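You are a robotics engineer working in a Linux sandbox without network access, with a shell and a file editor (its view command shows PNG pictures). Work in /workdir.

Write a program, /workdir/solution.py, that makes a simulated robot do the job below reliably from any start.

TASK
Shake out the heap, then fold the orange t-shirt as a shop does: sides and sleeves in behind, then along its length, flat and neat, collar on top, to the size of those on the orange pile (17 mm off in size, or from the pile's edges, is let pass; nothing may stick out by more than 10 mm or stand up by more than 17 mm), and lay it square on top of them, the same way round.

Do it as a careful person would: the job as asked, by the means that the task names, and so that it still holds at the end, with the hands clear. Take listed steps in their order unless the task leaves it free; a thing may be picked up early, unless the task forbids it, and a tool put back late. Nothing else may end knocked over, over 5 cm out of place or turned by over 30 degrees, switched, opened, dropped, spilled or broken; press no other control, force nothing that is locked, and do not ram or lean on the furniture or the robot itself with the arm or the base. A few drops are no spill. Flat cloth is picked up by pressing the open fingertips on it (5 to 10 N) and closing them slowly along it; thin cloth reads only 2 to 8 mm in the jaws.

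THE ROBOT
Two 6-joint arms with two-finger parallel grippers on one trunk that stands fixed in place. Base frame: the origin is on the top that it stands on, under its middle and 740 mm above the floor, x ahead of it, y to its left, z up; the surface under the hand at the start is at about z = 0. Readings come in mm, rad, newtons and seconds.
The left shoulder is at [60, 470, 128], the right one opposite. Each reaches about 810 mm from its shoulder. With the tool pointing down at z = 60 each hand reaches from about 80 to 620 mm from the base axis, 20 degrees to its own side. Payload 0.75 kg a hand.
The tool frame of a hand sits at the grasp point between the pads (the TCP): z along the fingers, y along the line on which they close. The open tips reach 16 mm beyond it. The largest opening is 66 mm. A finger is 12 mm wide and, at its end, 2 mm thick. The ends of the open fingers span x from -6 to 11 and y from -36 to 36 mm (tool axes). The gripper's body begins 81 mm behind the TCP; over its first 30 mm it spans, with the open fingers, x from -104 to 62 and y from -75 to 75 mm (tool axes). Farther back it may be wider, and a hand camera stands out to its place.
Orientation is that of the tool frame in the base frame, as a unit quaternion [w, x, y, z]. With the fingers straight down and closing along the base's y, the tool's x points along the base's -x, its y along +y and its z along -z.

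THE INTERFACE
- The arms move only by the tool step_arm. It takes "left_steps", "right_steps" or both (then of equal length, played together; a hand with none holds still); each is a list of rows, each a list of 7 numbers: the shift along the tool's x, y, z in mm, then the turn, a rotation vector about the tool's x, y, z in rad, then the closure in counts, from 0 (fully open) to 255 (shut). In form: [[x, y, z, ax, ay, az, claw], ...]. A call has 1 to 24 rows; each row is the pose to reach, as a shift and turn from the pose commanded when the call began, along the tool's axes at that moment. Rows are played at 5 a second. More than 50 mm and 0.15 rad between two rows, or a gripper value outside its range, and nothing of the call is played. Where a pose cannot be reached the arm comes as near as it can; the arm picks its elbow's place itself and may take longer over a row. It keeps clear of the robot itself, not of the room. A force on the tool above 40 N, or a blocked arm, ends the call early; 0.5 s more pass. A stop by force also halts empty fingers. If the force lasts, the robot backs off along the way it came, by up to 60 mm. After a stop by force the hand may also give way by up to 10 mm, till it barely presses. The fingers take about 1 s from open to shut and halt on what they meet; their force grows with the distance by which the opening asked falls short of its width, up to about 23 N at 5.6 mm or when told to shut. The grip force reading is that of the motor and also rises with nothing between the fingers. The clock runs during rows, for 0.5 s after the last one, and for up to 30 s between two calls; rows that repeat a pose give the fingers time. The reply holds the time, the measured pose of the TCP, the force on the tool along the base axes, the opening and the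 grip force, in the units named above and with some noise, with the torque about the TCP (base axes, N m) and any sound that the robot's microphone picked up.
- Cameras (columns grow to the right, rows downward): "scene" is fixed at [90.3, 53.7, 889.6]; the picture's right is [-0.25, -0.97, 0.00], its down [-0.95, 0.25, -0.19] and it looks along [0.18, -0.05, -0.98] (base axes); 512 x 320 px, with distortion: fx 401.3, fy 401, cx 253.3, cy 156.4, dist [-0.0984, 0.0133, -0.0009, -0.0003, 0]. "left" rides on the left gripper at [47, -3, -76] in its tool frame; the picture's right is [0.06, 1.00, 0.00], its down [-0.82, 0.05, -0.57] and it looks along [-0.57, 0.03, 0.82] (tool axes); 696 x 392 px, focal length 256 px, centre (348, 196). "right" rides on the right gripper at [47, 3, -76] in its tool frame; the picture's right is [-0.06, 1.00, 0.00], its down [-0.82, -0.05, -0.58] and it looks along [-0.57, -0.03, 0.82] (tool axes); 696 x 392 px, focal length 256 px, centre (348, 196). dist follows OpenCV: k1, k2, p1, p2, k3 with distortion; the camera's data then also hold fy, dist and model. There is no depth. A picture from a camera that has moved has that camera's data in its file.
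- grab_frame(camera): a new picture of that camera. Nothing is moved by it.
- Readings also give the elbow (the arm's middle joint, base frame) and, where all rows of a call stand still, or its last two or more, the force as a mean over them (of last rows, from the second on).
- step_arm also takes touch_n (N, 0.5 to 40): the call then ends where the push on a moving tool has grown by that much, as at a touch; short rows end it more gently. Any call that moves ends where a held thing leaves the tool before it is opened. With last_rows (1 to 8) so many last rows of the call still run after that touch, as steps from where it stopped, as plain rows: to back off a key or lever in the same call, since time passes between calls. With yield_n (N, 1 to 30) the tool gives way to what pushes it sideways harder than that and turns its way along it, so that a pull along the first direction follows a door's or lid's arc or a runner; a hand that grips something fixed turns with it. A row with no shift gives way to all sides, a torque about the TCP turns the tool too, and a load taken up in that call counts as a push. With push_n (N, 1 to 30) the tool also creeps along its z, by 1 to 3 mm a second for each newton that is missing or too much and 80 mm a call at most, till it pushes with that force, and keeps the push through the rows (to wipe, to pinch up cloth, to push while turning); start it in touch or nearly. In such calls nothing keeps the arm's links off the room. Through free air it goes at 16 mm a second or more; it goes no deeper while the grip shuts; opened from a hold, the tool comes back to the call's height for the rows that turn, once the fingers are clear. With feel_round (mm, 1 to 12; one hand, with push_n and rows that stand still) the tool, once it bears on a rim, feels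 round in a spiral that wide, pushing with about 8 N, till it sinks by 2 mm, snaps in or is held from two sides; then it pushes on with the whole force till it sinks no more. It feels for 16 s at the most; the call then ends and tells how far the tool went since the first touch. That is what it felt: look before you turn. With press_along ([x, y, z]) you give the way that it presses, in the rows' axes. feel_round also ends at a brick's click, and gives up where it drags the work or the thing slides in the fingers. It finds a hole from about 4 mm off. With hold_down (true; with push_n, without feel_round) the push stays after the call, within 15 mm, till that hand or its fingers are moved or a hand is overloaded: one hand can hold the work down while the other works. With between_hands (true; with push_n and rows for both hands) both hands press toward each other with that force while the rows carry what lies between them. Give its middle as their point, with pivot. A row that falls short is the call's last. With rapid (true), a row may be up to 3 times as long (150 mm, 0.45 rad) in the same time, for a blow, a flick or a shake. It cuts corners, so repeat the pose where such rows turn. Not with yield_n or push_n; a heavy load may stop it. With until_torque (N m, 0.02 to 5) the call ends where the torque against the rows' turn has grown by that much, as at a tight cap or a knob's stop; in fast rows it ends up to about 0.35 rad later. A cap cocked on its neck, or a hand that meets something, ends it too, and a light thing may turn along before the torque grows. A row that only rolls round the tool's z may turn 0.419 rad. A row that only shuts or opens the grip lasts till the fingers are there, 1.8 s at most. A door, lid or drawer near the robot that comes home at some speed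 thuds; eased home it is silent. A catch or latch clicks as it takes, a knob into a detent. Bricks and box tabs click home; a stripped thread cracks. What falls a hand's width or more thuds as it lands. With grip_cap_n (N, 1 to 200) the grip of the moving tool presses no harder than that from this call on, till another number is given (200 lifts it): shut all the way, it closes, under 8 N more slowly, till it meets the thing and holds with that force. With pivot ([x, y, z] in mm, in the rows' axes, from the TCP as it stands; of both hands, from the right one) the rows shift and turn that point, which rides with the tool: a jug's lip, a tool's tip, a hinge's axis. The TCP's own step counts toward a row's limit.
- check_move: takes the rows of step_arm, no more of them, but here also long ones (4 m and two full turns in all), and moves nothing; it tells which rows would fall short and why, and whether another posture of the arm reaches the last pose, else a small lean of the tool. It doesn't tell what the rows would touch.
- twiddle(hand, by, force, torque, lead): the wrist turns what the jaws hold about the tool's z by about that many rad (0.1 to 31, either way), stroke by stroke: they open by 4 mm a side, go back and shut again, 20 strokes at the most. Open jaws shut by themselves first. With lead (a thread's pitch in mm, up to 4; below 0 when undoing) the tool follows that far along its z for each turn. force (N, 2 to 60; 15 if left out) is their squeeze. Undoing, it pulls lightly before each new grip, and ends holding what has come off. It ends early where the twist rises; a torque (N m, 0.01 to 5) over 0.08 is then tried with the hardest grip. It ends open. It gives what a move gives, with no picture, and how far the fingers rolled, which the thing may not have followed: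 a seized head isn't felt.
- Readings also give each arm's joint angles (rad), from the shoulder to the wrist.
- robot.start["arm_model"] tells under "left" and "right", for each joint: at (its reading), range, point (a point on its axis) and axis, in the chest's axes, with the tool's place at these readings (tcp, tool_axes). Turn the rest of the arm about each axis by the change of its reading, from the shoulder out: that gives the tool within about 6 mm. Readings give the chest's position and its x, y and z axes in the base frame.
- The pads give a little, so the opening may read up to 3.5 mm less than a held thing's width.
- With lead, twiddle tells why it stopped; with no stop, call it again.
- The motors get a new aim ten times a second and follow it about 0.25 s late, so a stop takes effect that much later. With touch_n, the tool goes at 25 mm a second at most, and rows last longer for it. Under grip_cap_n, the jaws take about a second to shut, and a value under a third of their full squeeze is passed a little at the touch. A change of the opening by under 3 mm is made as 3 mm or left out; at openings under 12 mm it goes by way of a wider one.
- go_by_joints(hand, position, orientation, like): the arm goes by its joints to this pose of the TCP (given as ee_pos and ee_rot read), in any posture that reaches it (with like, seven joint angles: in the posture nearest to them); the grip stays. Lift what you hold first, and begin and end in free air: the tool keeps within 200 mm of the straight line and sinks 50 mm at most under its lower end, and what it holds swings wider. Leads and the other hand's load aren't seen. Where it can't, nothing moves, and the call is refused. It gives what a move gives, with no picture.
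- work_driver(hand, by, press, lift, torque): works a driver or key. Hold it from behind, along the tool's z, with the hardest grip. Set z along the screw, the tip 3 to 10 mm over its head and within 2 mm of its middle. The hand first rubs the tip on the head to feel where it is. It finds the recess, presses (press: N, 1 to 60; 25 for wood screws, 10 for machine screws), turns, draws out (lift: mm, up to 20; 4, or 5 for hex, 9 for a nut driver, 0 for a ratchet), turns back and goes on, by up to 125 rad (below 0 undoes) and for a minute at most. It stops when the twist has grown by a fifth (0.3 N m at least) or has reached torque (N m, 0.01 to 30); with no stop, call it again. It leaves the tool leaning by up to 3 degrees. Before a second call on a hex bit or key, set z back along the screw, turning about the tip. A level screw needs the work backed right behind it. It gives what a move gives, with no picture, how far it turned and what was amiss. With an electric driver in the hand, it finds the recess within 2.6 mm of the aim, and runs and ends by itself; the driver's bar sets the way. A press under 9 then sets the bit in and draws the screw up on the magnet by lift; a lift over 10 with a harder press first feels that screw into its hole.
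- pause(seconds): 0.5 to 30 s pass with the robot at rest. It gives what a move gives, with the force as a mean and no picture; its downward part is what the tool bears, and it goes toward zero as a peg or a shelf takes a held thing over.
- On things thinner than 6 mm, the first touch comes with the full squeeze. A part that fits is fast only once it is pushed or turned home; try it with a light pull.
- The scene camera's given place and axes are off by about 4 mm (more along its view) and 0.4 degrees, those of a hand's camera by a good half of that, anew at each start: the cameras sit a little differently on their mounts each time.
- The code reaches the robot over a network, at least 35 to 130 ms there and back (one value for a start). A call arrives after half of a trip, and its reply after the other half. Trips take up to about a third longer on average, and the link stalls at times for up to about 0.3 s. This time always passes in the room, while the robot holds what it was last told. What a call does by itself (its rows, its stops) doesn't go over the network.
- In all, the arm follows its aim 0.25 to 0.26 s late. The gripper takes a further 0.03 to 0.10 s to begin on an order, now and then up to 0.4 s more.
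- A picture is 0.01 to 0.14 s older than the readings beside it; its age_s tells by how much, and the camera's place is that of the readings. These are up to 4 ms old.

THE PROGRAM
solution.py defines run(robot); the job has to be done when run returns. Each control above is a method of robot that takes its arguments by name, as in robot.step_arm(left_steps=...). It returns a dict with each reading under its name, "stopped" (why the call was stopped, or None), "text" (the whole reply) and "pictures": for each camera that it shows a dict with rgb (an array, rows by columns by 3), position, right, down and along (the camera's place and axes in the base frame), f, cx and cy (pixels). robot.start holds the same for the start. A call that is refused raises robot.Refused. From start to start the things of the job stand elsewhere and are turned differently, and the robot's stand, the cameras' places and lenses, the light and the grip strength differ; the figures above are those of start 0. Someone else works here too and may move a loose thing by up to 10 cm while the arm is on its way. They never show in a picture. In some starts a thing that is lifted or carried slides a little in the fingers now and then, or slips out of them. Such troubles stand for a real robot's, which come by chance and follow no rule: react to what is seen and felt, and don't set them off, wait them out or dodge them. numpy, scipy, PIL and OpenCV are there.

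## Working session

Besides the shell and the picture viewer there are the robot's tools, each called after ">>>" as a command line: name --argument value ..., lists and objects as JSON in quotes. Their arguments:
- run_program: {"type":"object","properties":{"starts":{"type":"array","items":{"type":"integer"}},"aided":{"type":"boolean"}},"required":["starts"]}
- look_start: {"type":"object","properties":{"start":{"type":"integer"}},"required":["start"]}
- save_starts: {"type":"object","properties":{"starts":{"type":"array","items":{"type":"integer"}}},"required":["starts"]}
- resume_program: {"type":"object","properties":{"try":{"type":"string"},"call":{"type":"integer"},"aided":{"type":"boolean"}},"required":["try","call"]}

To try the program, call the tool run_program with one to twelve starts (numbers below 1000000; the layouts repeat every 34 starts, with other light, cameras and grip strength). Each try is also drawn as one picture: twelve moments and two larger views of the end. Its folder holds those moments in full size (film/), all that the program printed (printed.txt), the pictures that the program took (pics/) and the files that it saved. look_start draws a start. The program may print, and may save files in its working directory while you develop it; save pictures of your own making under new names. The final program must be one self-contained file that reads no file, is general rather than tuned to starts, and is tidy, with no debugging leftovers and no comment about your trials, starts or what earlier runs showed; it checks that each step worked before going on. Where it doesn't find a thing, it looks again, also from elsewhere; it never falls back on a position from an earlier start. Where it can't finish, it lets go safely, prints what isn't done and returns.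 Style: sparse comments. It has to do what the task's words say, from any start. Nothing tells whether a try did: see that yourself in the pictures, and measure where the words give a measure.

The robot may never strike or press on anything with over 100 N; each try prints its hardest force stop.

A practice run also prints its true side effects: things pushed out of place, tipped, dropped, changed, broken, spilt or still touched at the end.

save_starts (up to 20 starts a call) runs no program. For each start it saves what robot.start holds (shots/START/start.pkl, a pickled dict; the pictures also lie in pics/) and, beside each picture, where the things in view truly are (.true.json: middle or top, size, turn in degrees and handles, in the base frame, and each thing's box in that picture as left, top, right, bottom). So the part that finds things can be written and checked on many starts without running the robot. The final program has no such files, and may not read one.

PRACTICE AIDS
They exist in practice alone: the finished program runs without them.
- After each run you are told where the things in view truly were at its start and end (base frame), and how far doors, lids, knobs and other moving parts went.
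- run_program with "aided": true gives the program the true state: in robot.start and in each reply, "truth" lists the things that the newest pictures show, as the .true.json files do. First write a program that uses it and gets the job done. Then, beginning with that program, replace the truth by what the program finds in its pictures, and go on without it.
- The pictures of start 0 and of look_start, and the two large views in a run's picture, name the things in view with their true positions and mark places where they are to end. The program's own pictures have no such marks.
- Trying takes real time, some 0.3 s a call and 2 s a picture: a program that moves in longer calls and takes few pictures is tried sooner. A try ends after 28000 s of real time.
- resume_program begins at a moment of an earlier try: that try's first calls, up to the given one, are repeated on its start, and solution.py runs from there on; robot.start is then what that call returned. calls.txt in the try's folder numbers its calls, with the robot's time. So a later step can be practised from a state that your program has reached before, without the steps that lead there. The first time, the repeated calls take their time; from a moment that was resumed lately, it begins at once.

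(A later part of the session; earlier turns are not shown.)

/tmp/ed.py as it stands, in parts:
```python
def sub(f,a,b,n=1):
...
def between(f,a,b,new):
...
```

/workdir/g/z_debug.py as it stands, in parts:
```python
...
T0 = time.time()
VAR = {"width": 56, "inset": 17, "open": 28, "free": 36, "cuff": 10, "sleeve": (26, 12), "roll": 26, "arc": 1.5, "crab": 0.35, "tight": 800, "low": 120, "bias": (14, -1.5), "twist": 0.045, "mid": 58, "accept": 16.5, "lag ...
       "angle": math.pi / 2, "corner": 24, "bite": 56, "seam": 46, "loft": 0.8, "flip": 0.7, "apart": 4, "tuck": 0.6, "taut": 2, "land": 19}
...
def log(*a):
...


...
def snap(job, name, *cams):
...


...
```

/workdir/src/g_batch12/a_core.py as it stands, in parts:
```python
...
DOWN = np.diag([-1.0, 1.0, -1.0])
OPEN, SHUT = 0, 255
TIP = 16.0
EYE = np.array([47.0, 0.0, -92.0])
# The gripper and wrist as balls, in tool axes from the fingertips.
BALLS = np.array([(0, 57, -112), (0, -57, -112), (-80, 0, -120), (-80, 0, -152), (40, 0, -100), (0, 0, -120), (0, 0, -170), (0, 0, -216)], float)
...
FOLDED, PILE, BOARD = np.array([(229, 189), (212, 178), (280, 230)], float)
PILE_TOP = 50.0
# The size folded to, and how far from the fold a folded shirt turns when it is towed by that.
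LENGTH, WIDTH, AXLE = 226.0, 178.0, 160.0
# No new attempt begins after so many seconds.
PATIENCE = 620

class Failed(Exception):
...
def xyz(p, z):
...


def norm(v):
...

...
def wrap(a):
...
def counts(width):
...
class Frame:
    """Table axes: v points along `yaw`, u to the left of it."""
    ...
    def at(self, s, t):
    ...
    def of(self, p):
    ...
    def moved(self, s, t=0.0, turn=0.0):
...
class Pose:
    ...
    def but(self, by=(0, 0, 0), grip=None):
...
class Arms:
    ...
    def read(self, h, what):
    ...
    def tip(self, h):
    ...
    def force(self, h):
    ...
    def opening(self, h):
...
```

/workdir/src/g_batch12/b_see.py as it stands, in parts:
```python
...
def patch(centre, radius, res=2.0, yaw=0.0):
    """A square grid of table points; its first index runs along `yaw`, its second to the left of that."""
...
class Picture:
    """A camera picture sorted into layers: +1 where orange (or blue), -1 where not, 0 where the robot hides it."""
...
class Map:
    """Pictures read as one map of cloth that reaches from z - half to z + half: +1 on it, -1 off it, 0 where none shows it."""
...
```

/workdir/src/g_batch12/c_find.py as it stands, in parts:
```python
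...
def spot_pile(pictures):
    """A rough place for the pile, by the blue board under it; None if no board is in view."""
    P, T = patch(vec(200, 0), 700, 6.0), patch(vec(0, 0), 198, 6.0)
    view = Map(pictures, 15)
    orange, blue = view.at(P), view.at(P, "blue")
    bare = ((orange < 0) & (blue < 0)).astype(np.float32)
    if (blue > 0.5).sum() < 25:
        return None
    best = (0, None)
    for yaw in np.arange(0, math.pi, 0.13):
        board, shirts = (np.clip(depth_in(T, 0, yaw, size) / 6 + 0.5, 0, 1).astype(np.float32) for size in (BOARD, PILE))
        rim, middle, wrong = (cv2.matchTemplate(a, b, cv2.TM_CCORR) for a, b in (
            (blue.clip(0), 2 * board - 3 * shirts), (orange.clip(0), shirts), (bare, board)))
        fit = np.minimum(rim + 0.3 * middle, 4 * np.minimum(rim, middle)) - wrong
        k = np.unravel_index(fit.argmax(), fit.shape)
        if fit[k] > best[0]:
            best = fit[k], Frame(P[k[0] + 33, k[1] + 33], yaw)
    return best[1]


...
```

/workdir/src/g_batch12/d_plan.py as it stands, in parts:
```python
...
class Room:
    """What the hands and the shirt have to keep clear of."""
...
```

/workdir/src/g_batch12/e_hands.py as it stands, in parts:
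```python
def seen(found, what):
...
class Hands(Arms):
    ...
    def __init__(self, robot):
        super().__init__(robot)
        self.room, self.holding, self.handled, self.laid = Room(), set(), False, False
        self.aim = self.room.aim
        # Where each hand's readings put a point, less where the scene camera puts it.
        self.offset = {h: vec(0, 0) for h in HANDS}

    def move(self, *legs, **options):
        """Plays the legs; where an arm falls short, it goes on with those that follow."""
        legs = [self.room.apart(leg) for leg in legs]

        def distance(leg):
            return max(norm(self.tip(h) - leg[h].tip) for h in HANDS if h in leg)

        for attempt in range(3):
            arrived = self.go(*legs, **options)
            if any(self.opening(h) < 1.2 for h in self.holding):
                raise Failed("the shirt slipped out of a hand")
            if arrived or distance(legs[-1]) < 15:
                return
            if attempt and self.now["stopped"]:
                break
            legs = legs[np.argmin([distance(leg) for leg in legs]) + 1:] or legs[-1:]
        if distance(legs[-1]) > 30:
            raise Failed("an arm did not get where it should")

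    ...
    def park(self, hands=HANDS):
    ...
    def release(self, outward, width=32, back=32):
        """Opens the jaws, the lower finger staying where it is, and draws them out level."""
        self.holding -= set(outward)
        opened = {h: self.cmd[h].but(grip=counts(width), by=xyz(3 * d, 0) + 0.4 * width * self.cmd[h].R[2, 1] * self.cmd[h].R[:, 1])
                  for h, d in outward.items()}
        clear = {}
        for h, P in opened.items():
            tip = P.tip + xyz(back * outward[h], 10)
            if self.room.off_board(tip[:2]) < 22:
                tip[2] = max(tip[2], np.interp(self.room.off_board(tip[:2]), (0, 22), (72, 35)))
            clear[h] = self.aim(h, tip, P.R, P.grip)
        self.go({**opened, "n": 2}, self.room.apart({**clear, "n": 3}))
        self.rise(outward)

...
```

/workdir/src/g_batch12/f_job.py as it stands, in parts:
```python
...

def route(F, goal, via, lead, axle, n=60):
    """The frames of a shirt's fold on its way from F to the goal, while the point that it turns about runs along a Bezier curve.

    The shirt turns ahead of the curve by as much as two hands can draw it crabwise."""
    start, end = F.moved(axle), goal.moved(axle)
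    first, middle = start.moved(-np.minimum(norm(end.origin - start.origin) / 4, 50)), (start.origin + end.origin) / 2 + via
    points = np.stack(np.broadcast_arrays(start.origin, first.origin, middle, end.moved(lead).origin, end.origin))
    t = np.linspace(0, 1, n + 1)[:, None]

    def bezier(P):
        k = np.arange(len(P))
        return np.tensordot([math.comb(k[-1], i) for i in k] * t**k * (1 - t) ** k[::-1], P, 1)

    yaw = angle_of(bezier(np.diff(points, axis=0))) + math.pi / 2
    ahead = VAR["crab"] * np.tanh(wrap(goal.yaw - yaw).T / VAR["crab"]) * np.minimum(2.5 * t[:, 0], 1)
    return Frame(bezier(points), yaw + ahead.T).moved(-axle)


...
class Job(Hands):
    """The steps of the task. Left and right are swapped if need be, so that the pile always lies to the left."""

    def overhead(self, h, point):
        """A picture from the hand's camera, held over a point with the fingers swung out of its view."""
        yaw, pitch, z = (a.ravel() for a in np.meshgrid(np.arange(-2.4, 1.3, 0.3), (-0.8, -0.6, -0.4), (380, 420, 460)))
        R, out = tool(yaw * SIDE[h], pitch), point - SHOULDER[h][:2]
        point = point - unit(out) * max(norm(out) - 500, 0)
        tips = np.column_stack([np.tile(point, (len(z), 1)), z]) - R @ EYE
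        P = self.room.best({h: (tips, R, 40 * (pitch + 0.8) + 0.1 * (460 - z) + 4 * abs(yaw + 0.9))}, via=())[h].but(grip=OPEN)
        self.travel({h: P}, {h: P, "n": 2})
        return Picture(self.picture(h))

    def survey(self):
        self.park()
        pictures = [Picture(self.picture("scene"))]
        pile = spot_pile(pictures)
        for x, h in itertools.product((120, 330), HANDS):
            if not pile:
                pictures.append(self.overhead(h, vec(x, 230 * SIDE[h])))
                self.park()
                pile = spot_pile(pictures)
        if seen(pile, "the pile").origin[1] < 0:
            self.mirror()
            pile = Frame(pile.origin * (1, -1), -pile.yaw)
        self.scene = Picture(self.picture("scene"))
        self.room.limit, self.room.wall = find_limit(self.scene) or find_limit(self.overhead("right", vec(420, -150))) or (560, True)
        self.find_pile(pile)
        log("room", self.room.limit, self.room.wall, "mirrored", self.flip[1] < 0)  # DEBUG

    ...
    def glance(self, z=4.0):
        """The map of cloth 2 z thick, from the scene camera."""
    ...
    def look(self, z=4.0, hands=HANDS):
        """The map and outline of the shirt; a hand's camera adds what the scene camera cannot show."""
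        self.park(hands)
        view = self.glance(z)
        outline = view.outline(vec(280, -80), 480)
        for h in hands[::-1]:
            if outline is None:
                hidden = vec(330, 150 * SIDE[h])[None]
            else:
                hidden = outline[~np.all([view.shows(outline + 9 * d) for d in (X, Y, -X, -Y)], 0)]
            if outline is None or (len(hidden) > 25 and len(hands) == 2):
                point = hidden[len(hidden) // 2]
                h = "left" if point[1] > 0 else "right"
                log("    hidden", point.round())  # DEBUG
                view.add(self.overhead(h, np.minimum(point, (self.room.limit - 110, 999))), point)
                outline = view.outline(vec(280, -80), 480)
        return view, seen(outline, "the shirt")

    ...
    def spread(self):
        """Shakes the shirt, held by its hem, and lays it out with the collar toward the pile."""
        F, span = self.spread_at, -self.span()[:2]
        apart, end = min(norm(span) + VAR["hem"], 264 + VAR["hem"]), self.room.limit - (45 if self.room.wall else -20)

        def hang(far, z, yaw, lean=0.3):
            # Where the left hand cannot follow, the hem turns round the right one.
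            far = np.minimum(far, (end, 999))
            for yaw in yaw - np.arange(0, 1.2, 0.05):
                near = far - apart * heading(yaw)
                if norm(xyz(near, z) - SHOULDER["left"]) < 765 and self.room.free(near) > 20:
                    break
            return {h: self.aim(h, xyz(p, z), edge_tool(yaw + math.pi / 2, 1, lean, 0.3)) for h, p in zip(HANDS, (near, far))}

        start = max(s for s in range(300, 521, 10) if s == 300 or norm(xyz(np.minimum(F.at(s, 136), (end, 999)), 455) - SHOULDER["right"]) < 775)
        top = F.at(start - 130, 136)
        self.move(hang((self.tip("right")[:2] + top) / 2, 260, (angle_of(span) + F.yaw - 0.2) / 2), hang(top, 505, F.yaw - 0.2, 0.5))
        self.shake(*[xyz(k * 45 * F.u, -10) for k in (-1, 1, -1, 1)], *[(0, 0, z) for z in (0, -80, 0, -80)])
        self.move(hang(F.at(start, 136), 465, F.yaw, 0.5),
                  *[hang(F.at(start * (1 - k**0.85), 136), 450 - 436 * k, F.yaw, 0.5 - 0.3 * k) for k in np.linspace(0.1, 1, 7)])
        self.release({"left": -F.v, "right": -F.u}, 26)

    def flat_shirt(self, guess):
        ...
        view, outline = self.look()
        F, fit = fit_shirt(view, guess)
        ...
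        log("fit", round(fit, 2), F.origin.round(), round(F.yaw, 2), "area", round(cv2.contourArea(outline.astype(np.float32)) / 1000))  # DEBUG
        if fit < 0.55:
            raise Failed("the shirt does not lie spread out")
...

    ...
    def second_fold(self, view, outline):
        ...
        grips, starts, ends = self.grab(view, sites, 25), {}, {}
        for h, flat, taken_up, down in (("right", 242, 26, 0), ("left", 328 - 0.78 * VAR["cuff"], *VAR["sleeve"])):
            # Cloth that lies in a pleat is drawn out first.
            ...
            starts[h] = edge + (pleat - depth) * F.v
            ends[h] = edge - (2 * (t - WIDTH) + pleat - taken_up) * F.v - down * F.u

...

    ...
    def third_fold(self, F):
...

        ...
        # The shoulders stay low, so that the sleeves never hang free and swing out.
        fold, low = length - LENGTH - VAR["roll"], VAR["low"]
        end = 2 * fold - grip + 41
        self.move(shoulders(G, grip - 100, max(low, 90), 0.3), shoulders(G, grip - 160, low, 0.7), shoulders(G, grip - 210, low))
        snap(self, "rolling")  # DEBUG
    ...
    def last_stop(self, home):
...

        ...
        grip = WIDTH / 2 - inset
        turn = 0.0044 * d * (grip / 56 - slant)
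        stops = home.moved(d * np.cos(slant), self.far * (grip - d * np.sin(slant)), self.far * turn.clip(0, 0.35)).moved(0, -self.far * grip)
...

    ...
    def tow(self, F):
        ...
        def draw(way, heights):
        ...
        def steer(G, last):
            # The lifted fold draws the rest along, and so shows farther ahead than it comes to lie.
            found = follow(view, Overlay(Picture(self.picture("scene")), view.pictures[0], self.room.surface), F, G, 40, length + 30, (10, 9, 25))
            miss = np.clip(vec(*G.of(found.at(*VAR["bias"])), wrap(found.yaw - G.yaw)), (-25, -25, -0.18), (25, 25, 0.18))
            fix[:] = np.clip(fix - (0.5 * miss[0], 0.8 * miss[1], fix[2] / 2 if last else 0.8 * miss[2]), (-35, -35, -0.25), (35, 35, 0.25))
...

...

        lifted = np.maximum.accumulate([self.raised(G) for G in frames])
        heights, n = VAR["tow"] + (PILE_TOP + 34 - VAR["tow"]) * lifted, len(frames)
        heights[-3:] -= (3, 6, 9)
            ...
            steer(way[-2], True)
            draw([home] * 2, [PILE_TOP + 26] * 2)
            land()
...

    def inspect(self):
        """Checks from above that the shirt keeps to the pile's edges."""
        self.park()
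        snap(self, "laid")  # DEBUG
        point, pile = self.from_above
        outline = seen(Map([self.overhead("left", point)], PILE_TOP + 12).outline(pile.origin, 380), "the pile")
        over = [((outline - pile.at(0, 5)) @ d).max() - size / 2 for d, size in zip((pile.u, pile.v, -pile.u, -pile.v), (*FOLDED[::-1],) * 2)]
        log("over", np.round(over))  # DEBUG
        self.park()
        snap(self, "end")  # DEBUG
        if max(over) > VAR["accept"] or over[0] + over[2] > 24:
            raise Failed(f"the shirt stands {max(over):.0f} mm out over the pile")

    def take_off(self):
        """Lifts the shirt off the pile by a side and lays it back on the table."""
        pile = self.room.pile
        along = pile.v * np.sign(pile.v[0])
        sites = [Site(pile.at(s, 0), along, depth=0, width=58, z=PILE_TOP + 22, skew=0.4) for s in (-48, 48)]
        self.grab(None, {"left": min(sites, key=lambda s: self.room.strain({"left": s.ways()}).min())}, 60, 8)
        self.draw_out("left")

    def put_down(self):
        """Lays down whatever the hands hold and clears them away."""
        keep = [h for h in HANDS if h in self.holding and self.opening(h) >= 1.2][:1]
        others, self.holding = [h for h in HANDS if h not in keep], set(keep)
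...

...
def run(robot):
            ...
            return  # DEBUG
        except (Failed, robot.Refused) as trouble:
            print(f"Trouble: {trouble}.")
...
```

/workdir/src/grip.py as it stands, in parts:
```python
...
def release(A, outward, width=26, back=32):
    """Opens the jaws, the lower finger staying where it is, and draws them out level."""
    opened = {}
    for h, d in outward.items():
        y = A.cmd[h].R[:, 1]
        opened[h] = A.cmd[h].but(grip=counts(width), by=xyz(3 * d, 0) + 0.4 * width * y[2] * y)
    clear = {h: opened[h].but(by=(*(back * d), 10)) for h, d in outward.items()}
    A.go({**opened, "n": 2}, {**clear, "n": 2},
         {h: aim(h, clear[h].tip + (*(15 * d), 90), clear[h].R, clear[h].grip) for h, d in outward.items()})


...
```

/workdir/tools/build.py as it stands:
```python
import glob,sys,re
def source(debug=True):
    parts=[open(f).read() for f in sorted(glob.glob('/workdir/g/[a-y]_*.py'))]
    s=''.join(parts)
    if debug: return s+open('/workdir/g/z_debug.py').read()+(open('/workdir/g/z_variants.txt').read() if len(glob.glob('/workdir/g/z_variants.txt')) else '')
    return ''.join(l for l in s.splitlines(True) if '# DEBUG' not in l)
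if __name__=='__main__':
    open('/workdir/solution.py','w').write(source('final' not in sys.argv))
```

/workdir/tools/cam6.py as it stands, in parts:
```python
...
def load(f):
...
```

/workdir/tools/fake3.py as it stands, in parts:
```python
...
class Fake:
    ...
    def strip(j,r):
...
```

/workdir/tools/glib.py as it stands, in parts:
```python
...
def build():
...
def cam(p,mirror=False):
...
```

View /workdir/view/a.png

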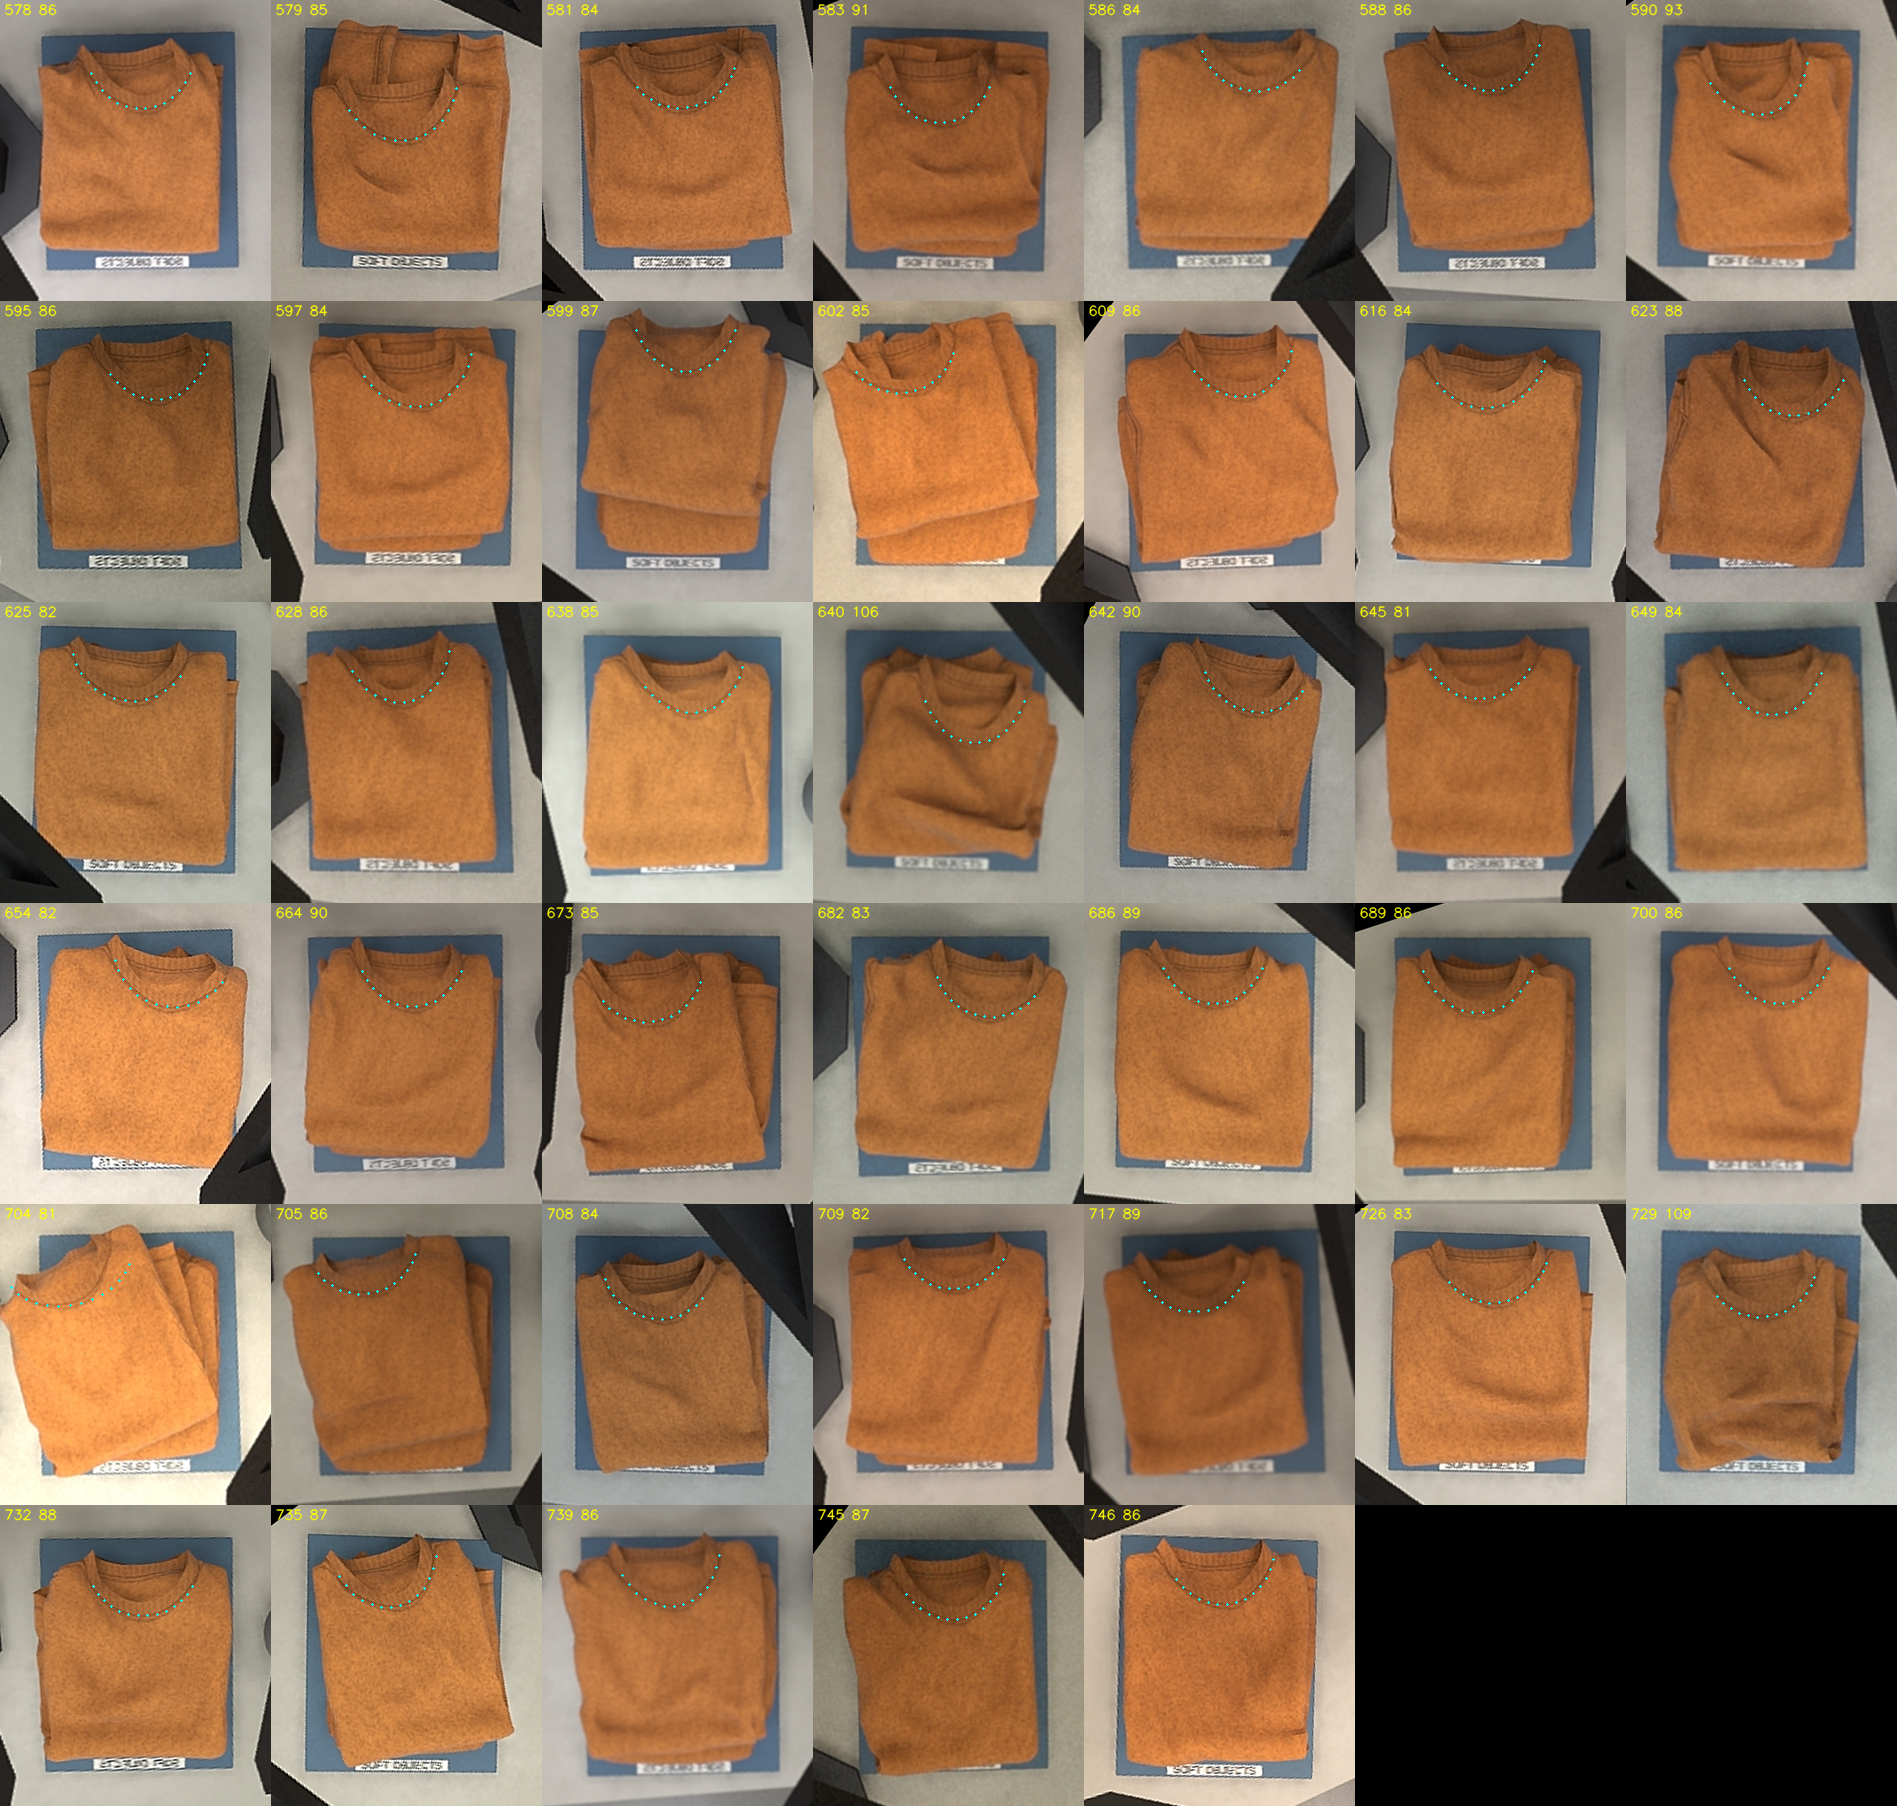

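```bash
cd /workdir && cat runs/03*/log.txt | grep -o "op [01]\.[0-9]" | sort | uniq -c | tr '\n' ';'; echo; cat runs/03*/log.txt | grep "^GRIP" | grep -o "op [01]\.[0-9]" | sort | uniq -c | tr '\n' ';'; echo; python3 - <<'E'
import sys; sys.path.insert(0,'tools')
from ed import *
c='g/c_find.py';f='g/f_job.py';h='g/e_hands.py';a='g/a_core.py'
sub(c,"    best = (0, None)\n    for yaw in np.arange(0, math.pi, 0.13):","    best = (100, None)\n    for yaw in np.arange(0, math.pi, 0.13):")
open(c,'a').write('''

def find_collar(picture, pile):
    """Where the front's neckline lies on the pile, as (s, t) of its middle; None if it does not show."""
    P = patch(pile.at(0, 70), 135, 1.0, pile.yaw)[55:215]
    light, cloth = picture.at(P, LAID_TOP, "light"), (picture.at(P, LAID_TOP) > 0.5).astype(np.uint8)
    lines = (cv2.GaussianBlur(light, (0, 0), 3.5) - cv2.GaussianBlur(light, (0, 0), 1.2)).clip(-0.02, 0.02) * cv2.erode(cloth, np.ones((13, 13)))
    a, best = np.linspace(-1.15, 1.15, 40), (0.012, None)
    for half, depth, yaw in itertools.product((54, 60), (50, 60, 70), (-0.2, 0, 0.2)):
        arc = Frame((20, 75), yaw).at(half * np.sin(a), depth * (1 - np.cos(a))).round().astype(int)
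        shape = np.zeros((81, 151), np.float32)
        shape[tuple(arc.T)] = 1 / len(a)
        fit = cv2.matchTemplate(lines, shape, cv2.TM_CCORR)
        k = np.unravel_index(fit.argmax(), fit.shape)
        if fit[k] > best[0]:
            best = fit[k], pile.of(P[k[0] + 20, k[1] + (arc[0, 1] + arc[-1, 1]) // 2])
    return best[1]


def roughness(picture, pile):
    """How strongly creases shade the shirt on the pile, below its collar."""
    P = patch(pile.origin, 160, 1.0, pile.yaw)
    light, cloth = picture.at(P, LAID_TOP, "light"), (picture.at(P, LAID_TOP) > 0.5).astype(np.uint8)
    inner = (cv2.erode(cloth, np.ones((31, 31))) > 0) & (pile.of(P)[1] < 25)
    return (cv2.GaussianBlur(light, (0, 0), 2) - cv2.GaussianBlur(light, (0, 0), 7))[inner].std()
''')
sub(a,"PILE_TOP = 50.0\n","PILE_TOP, LAID_TOP = 50.0, 74.0\n")
between(f,"    def inspect(self):","    def take_off(self):",'''    def inspect(self):
        """Checks from above that the shirt keeps to the pile's edges, and lies flat and square with its collar on top."""
        self.park()
        snap(self, "laid")  # DEBUG
        point, pile = self.from_above
        picture = self.overhead("left", point)
        self.park()
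        snap(self, "end")  # DEBUG
        outline = seen(Map([picture], PILE_TOP + 12).outline(pile.origin, 380), "the pile")
        over = [((outline - pile.at(0, 5)) @ d).max() - size / 2 for d, size in zip((pile.u, pile.v, -pile.u, -pile.v), (*FOLDED[::-1],) * 2)]
        log("over", np.round(over))  # DEBUG
        if max(over) > VAR["accept"] or over[0] + over[2] > 24:
            raise Failed(f"the shirt stands {max(over):.0f} mm out over the pile")
        if roughness(picture, pile) > 0.03:
            raise Failed("the shirt does not lie flat")
        # A doubtful lie is done again only while there is time to spare.
        s, t = seen(find_collar(picture, pile), "the collar")
        if abs(s + 4) > (26 if self.now["time"] < PATIENCE - 700 else 38) or not 24 < t < 72:
            raise Failed("the collar does not lie over that of the pile")

''')
sub(f,'''        pictures = [Picture(self.picture("scene"))]
        pile = spot_pile(pictures)
''','''        pictures = [] if self.scene else [Picture(self.picture("scene"))]
        pile = spot_pile(pictures)
''')
sub(f,'''so that the pile always lies to the left."""

''','''so that the pile always lies to the left."""

    def __init__(self, robot):
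        super().__init__(robot)
        self.handled, self.laid = False, False
        self.scene = self.from_above = self.shaken_at = self.spread_at = self.folded_at = None

''')
sub(h,"self.room, self.holding, self.handled, self.laid = Room(), set(), False, False","self.room, self.holding = Room(), set()")
sub(f,"        turn = 0.0044 * d * (grip / 56 - slant)","        turn = 0.005 * d * (grip / 70 - slant)")
sub(f,"draw([home] * 2, [PILE_TOP + 26] * 2)","draw([home.moved(-min(rest / 8, 8))] * 2, [PILE_TOP + 26] * 2)")
sub(f,"self.room.surface), F, G, 40, length + 30","self.room.surface), F, G.moved(-14), 40, length + 30")
sub('g/z_debug.py','"bias": (14, -1.5), "twist": 0.045','"bias": (14, 0), "twist": 0.02')
sub(f,'''        self.park(hands)
        view = self.glance(z)
''','''        if self.now["time"] > PATIENCE + 200:
            raise Failed("the time is up")
        self.park(hands)
        view = self.glance(z)
''')
sub(f,"except (Failed, robot.Refused) as trouble:","except (Failed, ValueError, robot.Refused) as trouble:")
between(h,"        opened = {h: self.cmd[h].but(grip=counts(width)","        clear = {}",'''        opened = {}
        for h, d in outward.items():
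            P = self.cmd[h]
            eased = max(self.tip(h)[2] - P.tip[2] - 3, 0) if self.force(h)[2] > 9 else 0
            opened[h] = P.but(grip=counts(width), by=xyz(3 * d, eased) + 0.4 * width * P.R[2, 1] * P.R[:, 1])
''')
E
cat > /tmp/col2.py <<'E'
import sys,pickle; sys.path.insert(0,'/workdir/tools')
import glib,numpy as np,time
S=glib.build();np.set_printoptions(suppress=True,precision=0)
for e in pickle.load(open('/tmp/ends.pkl','rb')):
    P=S.Picture(e['cam']);F=S.Frame(*e['pile']);t=time.time();c=S.find_collar(P,F);r=S.roughness(P,F)
    o=e['over'];print(e['n'],c and np.array(c),e['neck'],'%.3f'%r,e['top'],'OVER' if max(o)>16.5 or o[0]+o[2]>24 else '', 'COLLAR' if not c or abs(c[0]+4)>26 or not 24<c[1]<72 else '',end=' | ')
print();print(S.spot_pile([S.Picture(glib.cam('/workdir/runs/038_start738/pics/002_scene.png',False))]),S.spot_pile([]))
E
python3 /tmp/col2.py; grep -n "VAR\[" g/[a-f]_*.py | grep -o 'VAR\["[a-z]*"\]' | sort | uniq -c | tr '\n' ' '
```

```text
     79 op 0.0;      1 op 0.4;      1 op 0.6;      4 op 1.0;      1 op 1.1;     11 op 1.2;      1 op 1.3;     21 op 1.4;     40 op 1.5;     47 op 1.6;     37 op 1.7;     37 op 1.8;    133 op 1.9;
     16 op 0.0;      1 op 1.0;      1 op 1.2;      3 op 1.4;      4 op 1.5;      5 op 1.6;      4 op 1.7;      4 op 1.8;     15 op 1.9;
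578 [-5. 42.] [  8. 102.] 0.019 86.0   | 579 [ 4. 11.] [12. 67.] 0.024 85.0  COLLAR | 581 [-8. 44.] [ 0. 94.] 0.019 84.0 OVER  | 583 [ 9. 28.] [28. 84.] 0.028 91.0   | 586 [-31.  61.] [-37. 114.] 0.015 84.0 OVER COLLAR | 588 [ 0. 61.] [  7. 119.] 0.019 86.0 OVER  | 590 [ 3. 37.] [ 35. 106.] 0.024 93.0   | 595 [-23.  53.] [-12. 103.] 0.016 86.0 OVER  | 597 [-11.  46.] [ 2. 98.] 0.018 84.0   | 599 [-8. 80.] [  7. 136.] 0.020 87.0 OVER COLLAR | 602 [44. 60.] [ 47. 124.] 0.021 85.0 OVER COLLAR | 609 [-23.  56.] [ -7. 120.] 0.015 86.0 OVER  | 616 [ 0. 45.] [  2. 105.] 0.015 84.0   | 623 [-32.  36.] [-17. 106.] 0.025 88.0 OVER COLLAR | 625 [ 9. 53.] [  8. 102.] 0.016 82.0   | 628 [ 6. 51.] [ 16. 106.] 0.014 86.0   | 638 [-16.  41.] [ 2. 94.] 0.015 85.0   | 640 [-26.  10.] [-15.  87.] 0.044 106.0 OVER COLLAR | 642 [-34.  42.] [-19. 109.] 0.017 90.0  COLLAR | 645 [11. 54.] [  9. 108.] 0.014 81.0   | 649 [-10.  38.] [-3. 92.] 0.017 84.0   | 654 [-33.  48.] [-34.  98.] 0.012 82.0 OVER COLLAR | 664 [-5. 47.] [  4. 110.] 0.014 90.0   | 673 [26. 33.] [43. 92.] 0.025 85.0  COLLAR | 682 [-37.  38.] [-40.  99.] 0.017 83.0 OVER COLLAR | 686 [ 7. 50.] [ 17. 100.] 0.020 89.0   | 689 [13. 41.] [14. 96.] 0.020 86.0   | 700 [-17.  50.] [-11. 118.] 0.020 86.0   | 704 None [ 70. 108.] 0.014 81.0 OVER COLLAR | 705 [40. 62.] [ 36. 124.] 0.021 86.0 OVER COLLAR | 708 [24. 37.] [ 33. 100.] 0.020 84.0  COLLAR | 709 [-5. 66.] [-12. 123.] 0.017 82.0   | 717 [26. 43.] [29. 94.] 0.017 89.0 OVER COLLAR | 726 [-7. 53.] [  4. 119.] 0.021 83.0   | 729 [-4. 39.] [ 8. 93.] 0.033 109.0   | 732 [-7. 40.] [-1. 96.] 0.017 88.0   | 735 [19. 49.] [ 40. 105.] 0.015 87.0   | 739 [ 7. 50.] [ 17. 121.] 0.020 86.0 OVER  | 745 [-6. 37.] [ 12. 100.] 0.016 87.0   | 746 [-5. 52.] [ 12. 103.] 0.016 86.0   | 
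None None
      1 VAR["accept"]       1 VAR["apart"]       1 VAR["askew"]       1 VAR["bias"]       2 VAR["crab"]       2 VAR["cuff"]       1 VAR["flip"]       2 VAR["free"]       2 VAR["hem"]       1 VAR["inset"]       1 VAR["lag"]       1 VAR["land"]       1 VAR["line"]       1 VAR["loft"]       1 VAR["low"]       1 VAR["mid"]       1 VAR["most"]       1 VAR["near"]       1 VAR["open"]       1 VAR["roll"]       1 VAR["rounds"]       1 VAR["seam"]       1 VAR["sleeve"]       1 VAR["taut"]       1 VAR["tight"]       2 VAR["tow"]       1 VAR["twist"] 
```

```bash
cd /workdir && python3 - <<'E'
import sys,re; sys.path.insert(0,'tools')
from ed import *
c='g/c_find.py';f='g/f_job.py';h='g/e_hands.py';a='g/a_core.py'
sub(f,"abs(s + 4) > (26","abs(s + 8) > (26")
sub(h,"if any(self.opening(h) < 1.2 for h in self.holding):","if any(self.opening(h) < EMPTY for h in self.holding):")
sub(f,"if h in self.holding and self.opening(h) >= 1.2][:1]","if h in self.holding and self.opening(h) >= EMPTY][:1]")
sub(a,"OPEN, SHUT = 0, 255\n","OPEN, SHUT = 0, 255\n# Shut jaws that read less than this hold nothing.\nEMPTY = 0.8\n")
sub(f,'''ahead = VAR["crab"] * np.tanh(wrap(goal.yaw - yaw).T / VAR["crab"])''','''ahead = crab * np.tanh(wrap(goal.yaw - yaw).T / crab)''')
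sub(f,"def route(F, goal, via, lead, axle, n=60):","def route(F, goal, via, lead, axle, n=60, crab=0.35):")
sub(f,'''min(norm(span) + VAR["hem"], 264 + VAR["hem"])''','''min(norm(span), 264) + 12''')
sub(f,'''for h, flat, taken_up, down in (("right", 242, 26, 0), ("left", 328 - 0.78 * VAR["cuff"], *VAR["sleeve"])):''','''for h, flat, down in (("right", 242, 0), ("left", 320, 12)):''')
sub(f,"pleat - taken_up)","pleat - BEND)")
sub(f,'''        fold, low = length - LENGTH - VAR["roll"], VAR["low"]''','''        fold, low = length - LENGTH - BEND, 120''')
sub(f,"max(low, 90)","low")
sub(a,"# The size folded to, and how far from the fold a folded shirt turns when it is towed by that.\nLENGTH, WIDTH, AXLE = 226.0, 178.0, 160.0","# The size folded to, the cloth that a fold takes up, and how far from its fold a towed shirt turns.\nLENGTH, WIDTH, BEND, AXLE = 226.0, 178.0, 26.0, 160.0")
sub(f,'''VAR["tow"] + (PILE_TOP + 34 - VAR["tow"]) * lifted''','''np.interp(lifted, (0, 1), (35, PILE_TOP + 34))''')
sub(f,'''found.at(*VAR["bias"])''','''found.at(14, 0)''')
sub(a,"PATIENCE = 620","PATIENCE = 480")
sub('g/z_debug.py','"rounds": 8','"rounds": 12')
open('tools/build.py','w').write('''import glob,sys,re,math
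def source(debug=True):
    parts=[open(f).read() for f in sorted(glob.glob('/workdir/g/[a-y]_*.py'))]
    s=''.join(parts);z=open('/workdir/g/z_debug.py').read()
    if debug: return s+z+open('/workdir/g/z_variants.txt').read()
    V=eval(z[z.index('VAR = ')+6:z.index('VARIANTS')])
    return re.sub(r'VAR\\["(\\w+)"\\]',lambda m:repr(V[m[1]]),''.join(l for l in s.splitlines(True) if '# DEBUG' not in l))
if __name__=='__main__':
    open('/workdir/solution.py','w').write(source('final' not in sys.argv))
''')
E
python3 tools/build.py final; python3 -m pyflakes solution.py 2>&1 | head; grep -n "VAR\|DEBUG\|log(\|snap(\|tag(" solution.py; grep -n "source\|__main__\|run(" tools/fake3.py; awk 'length>160' solution.py | wc -l; sed -n '/^def run/,$p' solution.py; sed -n '/    def tow(/,/    def inspect/p' solution.py
```

```text
python3.13: No module named pyflakes
270:        warm, bright = np.log(rgb[..., 0] / rgb[..., 2]), rgb.max(-1)
278:        self.layers = {"orange": orange * seen, "blue": blue * seen, "seen": seen, "light": np.log(rgb[..., 0])}
83:    S=types.ModuleType('S');exec(compile(build.source(),'all','exec'),S.__dict__);S.VAR['rounds']=int(os.environ.get('ROUNDS',1));S.VAR['accept']=-99 if 'ROUNDS' in os.environ else 14;S.VAR['cap']=999;S.VAR.update(eval('dict('+os.environ.get('VARS','')+')'))
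110:        with contextlib.redirect_stdout(out): S.run(f)
120:if __name__=='__main__':
0
def run(robot):
    job = Job(robot)
    for _ in range(12):
        try:
            if not job.room.pile:
                job.survey()
            return job.attempt()
        except (Failed, ValueError, robot.Refused) as trouble:
            print(f"Trouble: {trouble}.")
            job.put_down()
        if job.now["time"] > PATIENCE:
            break
    print("Not done: the shirt does not lie neatly folded and square on the pile.")
    def tow(self, F):
        """Draws the folded shirt by its fold up onto the pile from the collar's end, steering it square by sight."""
        view, F, length = self.measure(F, 60, 12, (200, 248))
        self.check_pile(view.pictures[0])
        # A towed shirt comes to lie a little less turned than it is seen.
        home = self.place(length).moved(0, 0, 0.02)
        stop, inset = self.last_stop(home)
        frames = self.plan_tow(F, stop)
        sites, held = self.take_stack(view, F, inset)
        axes, sag, fix = {h: spin("ZY", -F.yaw, 0) @ self.cmd[h].R for h in HANDS}, {h: 0.0 for h in HANDS}, vec(0, 0, 0)
        self.room.top = PILE_TOP + 25

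        def poses(G, z):
            return {h: self.aim(h, xyz(G.moved(*fix).at(*p) + self.offset[h], z + sag[h]), spin("ZY", G.yaw, 0) @ axes[h]) for h, p in held.items()}

        def draw(way, heights):
            self.move(*map(poses, way, heights))
            for h in held:
                sag[h] = np.clip(sag[h] + heights[-1] - self.tip(h)[2], -10, 40)

        def steer(G, last):
            # The lifted fold draws the rest along, and so shows farther ahead than it comes to lie.
            found = follow(view, Overlay(Picture(self.picture("scene")), view.pictures[0], self.room.surface), F, G.moved(-14), 40, length + 30, (10, 9, 25))
            miss = np.clip(vec(*G.of(found.at(14, 0)), wrap(found.yaw - G.yaw)), (-25, -25, -0.18), (25, 25, 0.18))
            fix[:] = np.clip(fix - (0.5 * miss[0], 0.8 * miss[1], fix[2] / 2 if last else 0.8 * miss[2]), (-35, -35, -0.25), (35, 35, 0.25))

        def land():
            self.settle({h: xyz(self.tip(h), PILE_TOP + 19) for h in held})
            self.brace(held)

        lifted = np.maximum.accumulate([self.raised(G) for G in frames])
        heights, n = np.interp(lifted, (0, 1), (35, PILE_TOP + 34)), len(frames)
        heights[-3:] -= (3, 6, 9)
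        looks = [k for k in (n - 5, n - 3, n - 2) if k > 0]
        pauses = sorted({0, int(lifted.argmax()), *looks, n - 1})
        for a, b in zip([-1] + pauses, pauses):
            draw(frames[a + 1:b + 1], heights[a + 1:b + 1])
            self.laid = b in looks and home.of(frames[b].origin)[0] < 80
            if b in looks:
                steer(frames[b], b == n - 2)
        self.laid = True
        land()
        self.release({"right": -turned(sites["right"].inward, stop.yaw - F.yaw)}, 36, 30)
        rest = norm(stop.origin - home.origin)
        if rest > 1:
            del held["right"]
            way = [Frame(stop.origin + k * (home.origin - stop.origin), stop.yaw + k * (home.yaw - stop.yaw))
                   for k in np.linspace(0, 1, 3 + int(rest / 20))[1:]]
            draw(way[:-1], [PILE_TOP + 26] * (len(way) - 1))
            self.park(["right"])
            steer(way[-2], True)
            draw([home.moved(-min(rest / 8, 8))] * 2, [PILE_TOP + 26] * 2)
            land()
        self.release({"left": -home.u}, 36, 30)

    def inspect(self):
```

```bash
cd /workdir && sed -n '/^def one/,$p' tools/fake3.py | cut -c1-260
```

```text
(no output)
```

```bash
cd /workdir && for d in runs/03[1-8]_*; do awk -v d=$d '/^hem flaw/{if(s!="")print substr(d,length(d)-2), s; s=""} /^fit/{s=s" "$2"/"$NF} /^size 4/{s=s" STRIP"} /^TROUBLE/{s=s" X"} END{if(s!="")print substr(d,length(d)-2), s}' $d/log.txt; done | awk 'NF>5 || / 0\.[56]/'; sed -n 78,125p tools/fake3.py | cut -c1-240
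```

```text
597  0.82/132 0.71/105 0.91/106 0.9/109 STRIP
627  0.76/131 0.7/92 0.77/88 X X X X
634  0.74/129 0.55/99 0.53/70 X X X X
640  0.84/135 0.81/108 0.8/102 STRIP X
647  0.57/97 0.49/93 X
653  0.51/92 X
654  0.85/134 0.8/107 STRIP X X
660  0.6/60 0.41/86 X
661  0.76/127 0.61/98 0.82/97 0.82/105 0.74/101 STRIP X
668  0.57/122 0.56/93 0.79/103 0.69/103 0.7/98 0.58/87 X
678  0.67/127 0.66/103 0.63/100 0.4/73 X
687  0.73/129 0.63/100 0.67/97 0.71/78 0.68/71 0.56/80 0.65/67 X
695  0.75/128 0.67/100 0.62/96 0.38/66 X
702  0.68/128 0.54/98 X
712  0.77/132 0.68/102 0.53/97 X
721  0.74/130 0.69/101 0.66/106 0.7/80 0.63/75
736  0.84/138 0.84/103 0.8/103 STRIP X
738  X X X X X X X X
        cv2.polylines(im,[px(np.array(P))],False,(120,0,120),1,cv2.LINE_AA)
    cv2.putText(im,str(n),(5,20),0,.7,(0,0,0),2);cv2.rectangle(im,(0,0),(399,289),(128,128,128));cv2.imwrite('plan.png',im)
def dry(n):
    d=f'/tmp/fk/{n}';os.makedirs(d,exist_ok=True);os.chdir(d)
    for f in('log.txt','data.jsonl'):open(f,'w').close()
    S=types.ModuleType('S');exec(compile(build.source(),'all','exec'),S.__dict__);S.VAR['rounds']=int(os.environ.get('ROUNDS',1));S.VAR['accept']=-99 if 'ROUNDS' in os.environ else 14;S.VAR['cap']=999;S.VAR.update(eval('dict('+os.environ.ge
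    f=Fake(n,S);J=S.Job
    half=np.array([S.HEM,S.ARMPIT,S.CUFF_LOW,S.CUFF,S.SEAM,S.COLLAR,S.NAPE]);whole=np.r_[half,half[::-1]*[1,-1]]
    def draw(job,F,P,lines=()):
        f.cloth=[F.at(*np.array(P,float).T)*job.flip[:2]];f.lines=[F.at(*np.array(l).T)*job.flip[:2] for l in lines]
    def after(name,fn):
        old=getattr(J,name)
        def new(job,*a):
            r=old(job,*a);fn(job,r);return r
        setattr(J,name,new)
    after('shake_out',lambda j,r:draw(j,j.shaken_at,[(150,54),(-155,54),(-155,200),(-230,280),(230,280),(150,200)]))
    after('spread',lambda j,r:draw(j,j.spread_at,whole))
    after('turn_over',lambda j,r:draw(j,j.folded_at,whole.clip((0,-92),999)))
    def strip(j,r):
        draw(j,j.folded_at,whole.clip((0,-92),(999,92)))
        def hook(cam):
            if cam=='scene' and j.holding:
                F=j.folded_at;drag=F.of(j.cmd['left'].tip[:2])[0]-375
                draw(j,S.Frame(F.at(drag,0),F.yaw),whole.clip((0,-92),(250,92)));f.drag=drag;f.hook=None
        f.hook=hook
    after('second_fold',strip)
    def stack(j,F): draw(j,F.moved(-197),whole.clip((197,-92),(999,92)))
    after('third_fold',lambda j,r:stack(j,r.moved(-116)))
    after('tow',lambda j,r:stack(j,j.place(226)))
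    after('draw_out',lambda j,r:draw(j,j.shaken_at,[(150,54),(-100,54),(-100,200),(150,200)]))
    t=time.process_time();out=io.StringIO()
    try:
        with contextlib.redirect_stdout(out): S.run(f)
    except Exception: out.write(traceback.format_exc()[-700:])
    try: plot(S,f,n)
    except Exception as e: out.write(repr(e))
    L=open('log.txt').read().split('\n');tg='';res=[]
    for l in L:
        if l.startswith('=='):tg=l[3:].rsplit(' ',1)[0]
        if 'TIGHT' in l and tg and int(l.split()[2])<-3: res.append(tg+':'+l[9:])
    pl=' '.join(l.strip()[6:].replace('cost ','c') for l in L if 'place' in l)
    return f"{n} t={f.t:.0f} cpu={time.process_time()-t-f.cpu:.1f} lim {f.limit:.0f} pile {f.pile.origin.round()} {pl} {[l for l in L if l.startswith(('drag','last stop','tow','    hidden'))]} strains {[int(l.split()[-1]) for l in L if 'str
if __name__=='__main__':
    from multiprocessing import Pool
    ns=[int(a) for a in sys.argv[1:]] or list(range(34))
    with Pool(min(len(ns),os.cpu_count())) as p:
        for r in p.imap(dry,ns): print(r,end='')
    from mont import mont
```

```bash
cd /workdir && python3 - <<'E'
import sys,re; sys.path.insert(0,'tools')
from ed import *
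f='g/f_job.py'
sub(f,"        if fit < 0.55:","        if fit < 0.7:")
sub('g/a_core.py',"PATIENCE = 480","PATIENCE = 520")
sub('tools/fake3.py',"compile(build.source(),'all','exec')","compile(build.source(False)+'\\nVAR={}' if 'FINAL' in os.environ else build.source(),'all','exec')")
E
python3 tools/build.py final; FINAL=1 OMP_NUM_THREADS=1 python3 tools/fake3.py 24 21 7 2 2>&1 | cut -c1-260; OMP_NUM_THREADS=1 python3 tools/plans.py "" 21 24 25 27 28 30 | cut -c1-130; python3 - <<'E'
import ast,re
s=open('/workdir/solution.py').read();t=ast.parse(s)
names=[n.name for n in ast.walk(t) if isinstance(n,(ast.FunctionDef,ast.ClassDef))]+[x.id for n in t.body if isinstance(n,ast.Assign) for x in ast.walk(n.targets[0]) if isinstance(x,ast.Name)]
print('unused',[n for n in set(names) if len(re.findall(r'\b'+n+r'\b',s))<2])
for fn in ast.walk(t):
    if isinstance(fn,ast.FunctionDef):
        st={x.id for x in ast.walk(fn) if isinstance(x,ast.Name) and isinstance(x.ctx,ast.Store)}|{a.arg for a in fn.args.args};ld={x.id for x in ast.walk(fn) if isinstance(x,ast.Name) and isinstance(x.ctx,ast.Load)}
        if st-ld-{'_','self'}: print(fn.name,st-ld-{'_','self'})
print(len(s.splitlines()));print('\n'.join(l.strip() for l in s.splitlines() if '#' in l))
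E
```

```text
24 t=268 cpu=16.9 lim 496 pile [ -96. -222.]  [] strains []
AttributeError("module 'S' has no attribute 'JOB'")21 t=254 cpu=16.8 lim 554 pile [309. 376.]  [] strains []
AttributeError("module 'S' has no attribute 'JOB'")7 t=252 cpu=17.7 lim 504 pile [315. 154.]  [] strains []
AttributeError("module 'S' has no attribute 'JOB'")2 t=249 cpu=17.2 lim 598 pile [  20. -252.]  [] strains []
AttributeError("module 'S' has no attribute 'JOB'")
21 [309. 376.] [ 306. -300.] 0.03 sh 242 st 217 drag 170 last stop 100.0 0.66 32 0.08 tow run 125 lead 140 axle 160.0 via [ 60 -60
24 [-96. 222.] [ 238. -300.] 0.10 sh 156 st 121 drag 150 last stop 140.0 0.33 58 0.08 tow run 200 lead 60 axle 160.0 via [0 0] cos
25 [-85. 200.] [ 252. -300.] 0.10 sh 167 st 134 drag 150 last stop 80.0 0.33 58 0.05 tow run 200 lead 140 axle 160.0 via [   0 -12
27 [-70. 235.] [ 270. -300.] 0.10 sh 182 st 152 drag 150 last stop 30.0 0.66 32 0.02 tow run 75 lead 140 axle 160.0 via [120 -60] 
28 [351. 392.] [ 306. -300.] 0.03 sh 242 st 217 drag 170 last stop 110.0 0.66 32 0.08 tow run 125 lead 140 axle 96.0 via [-180    
30 [327. 384.] [ 306. -300.] 0.03 sh 242 st 217 drag 170 last stop 90.0 0.66 32 0.07 tow run 125 lead 60 axle 96.0 via [-240  -60]
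unused []
1470
# Shut jaws that read less than this hold nothing.
# The gripper and wrist as balls, in tool axes from the fingertips.
# Landmarks of the flat shirt as (from the hem, from the centre line).
# Length and width of a folded shirt, of the pile's outline without the collar's points, and of the board under it.
# The size folded to, the cloth that a fold takes up, and how far from its fold a towed shirt turns.
# No new attempt begins after so many seconds.
# Where each hand's readings put a point, less where the scene camera puts it.
# A press leaves the arm's aim at an unknown height, so take it anew from the readings.
# Where the left hand cannot follow, the hem turns round the right one.
# A slack line leaves wrinkles, so it is drawn out to its full length.
# The sleeve folded in may hide the neckline, so what showed before the turn counts as well.
# Cloth that lies in a pleat is drawn out first.
# The shoulders stay low, so that the sleeves never hang free and swing out.
# A towed shirt comes to lie a little less turned than it is seen.
# The lifted fold draws the rest along, and so shows farther ahead than it comes to lie.
# A doubtful lie is done again only while there is time to spare.
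```

```bash
cd /workdir && sed -i 's/< PATIENCE - 700 else/< PATIENCE \/ 2 else/' g/f_job.py && sed -i 's/^PATIENCE = 520/PATIENCE = 560/' g/a_core.py && ROUNDS=2 VARS="accept=-50,rounds=2" OMP_NUM_THREADS=1 python3 tools/fake3.py 15 30 2>&1 | cut -c1-120; python3 tools/build.py final && python3 -c "import ast;ast.parse(open('solution.py').read())" && grep -n "PATIENCE" solution.py && rm -rf src/g_batch13 && cp -r g src/g_batch13 && cp solution.py src/solution_batch13.py
```

```text
15 t=509 cpu=34.2 lim 514 pile [252. 191.] [ 215. -168.] 0.17 c7 [ 234. -358.] -0.1 c16 [ 334. -400.] 0.16 c87 [ 215. -1
Trouble: the shirt stands -8 mm out over the pile.
Trouble: the shirt stands -9 mm out over the pile.
Not done: the shirt does not lie neatly folded and square on the pile.
30 t=509 cpu=33.1 lim 552 pile [327. 384.] [ 215. -150.] 0.3 c0 [ 252. -340.] -0.1 c10 [ 306. -300.] 0.03 c76 [ 215. -15
Trouble: the shirt stands -9 mm out over the pile.
Trouble: the shirt stands -9 mm out over the pile.
Not done: the shirt does not lie neatly folded and square on the pile.
36:PATIENCE = 560
1076:        if self.now["time"] > PATIENCE + 200:
1420:        if abs(s + 8) > (26 if self.now["time"] < PATIENCE / 2 else 38) or not 24 < t < 72:
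1468:        if job.now["time"] > PATIENCE:
```

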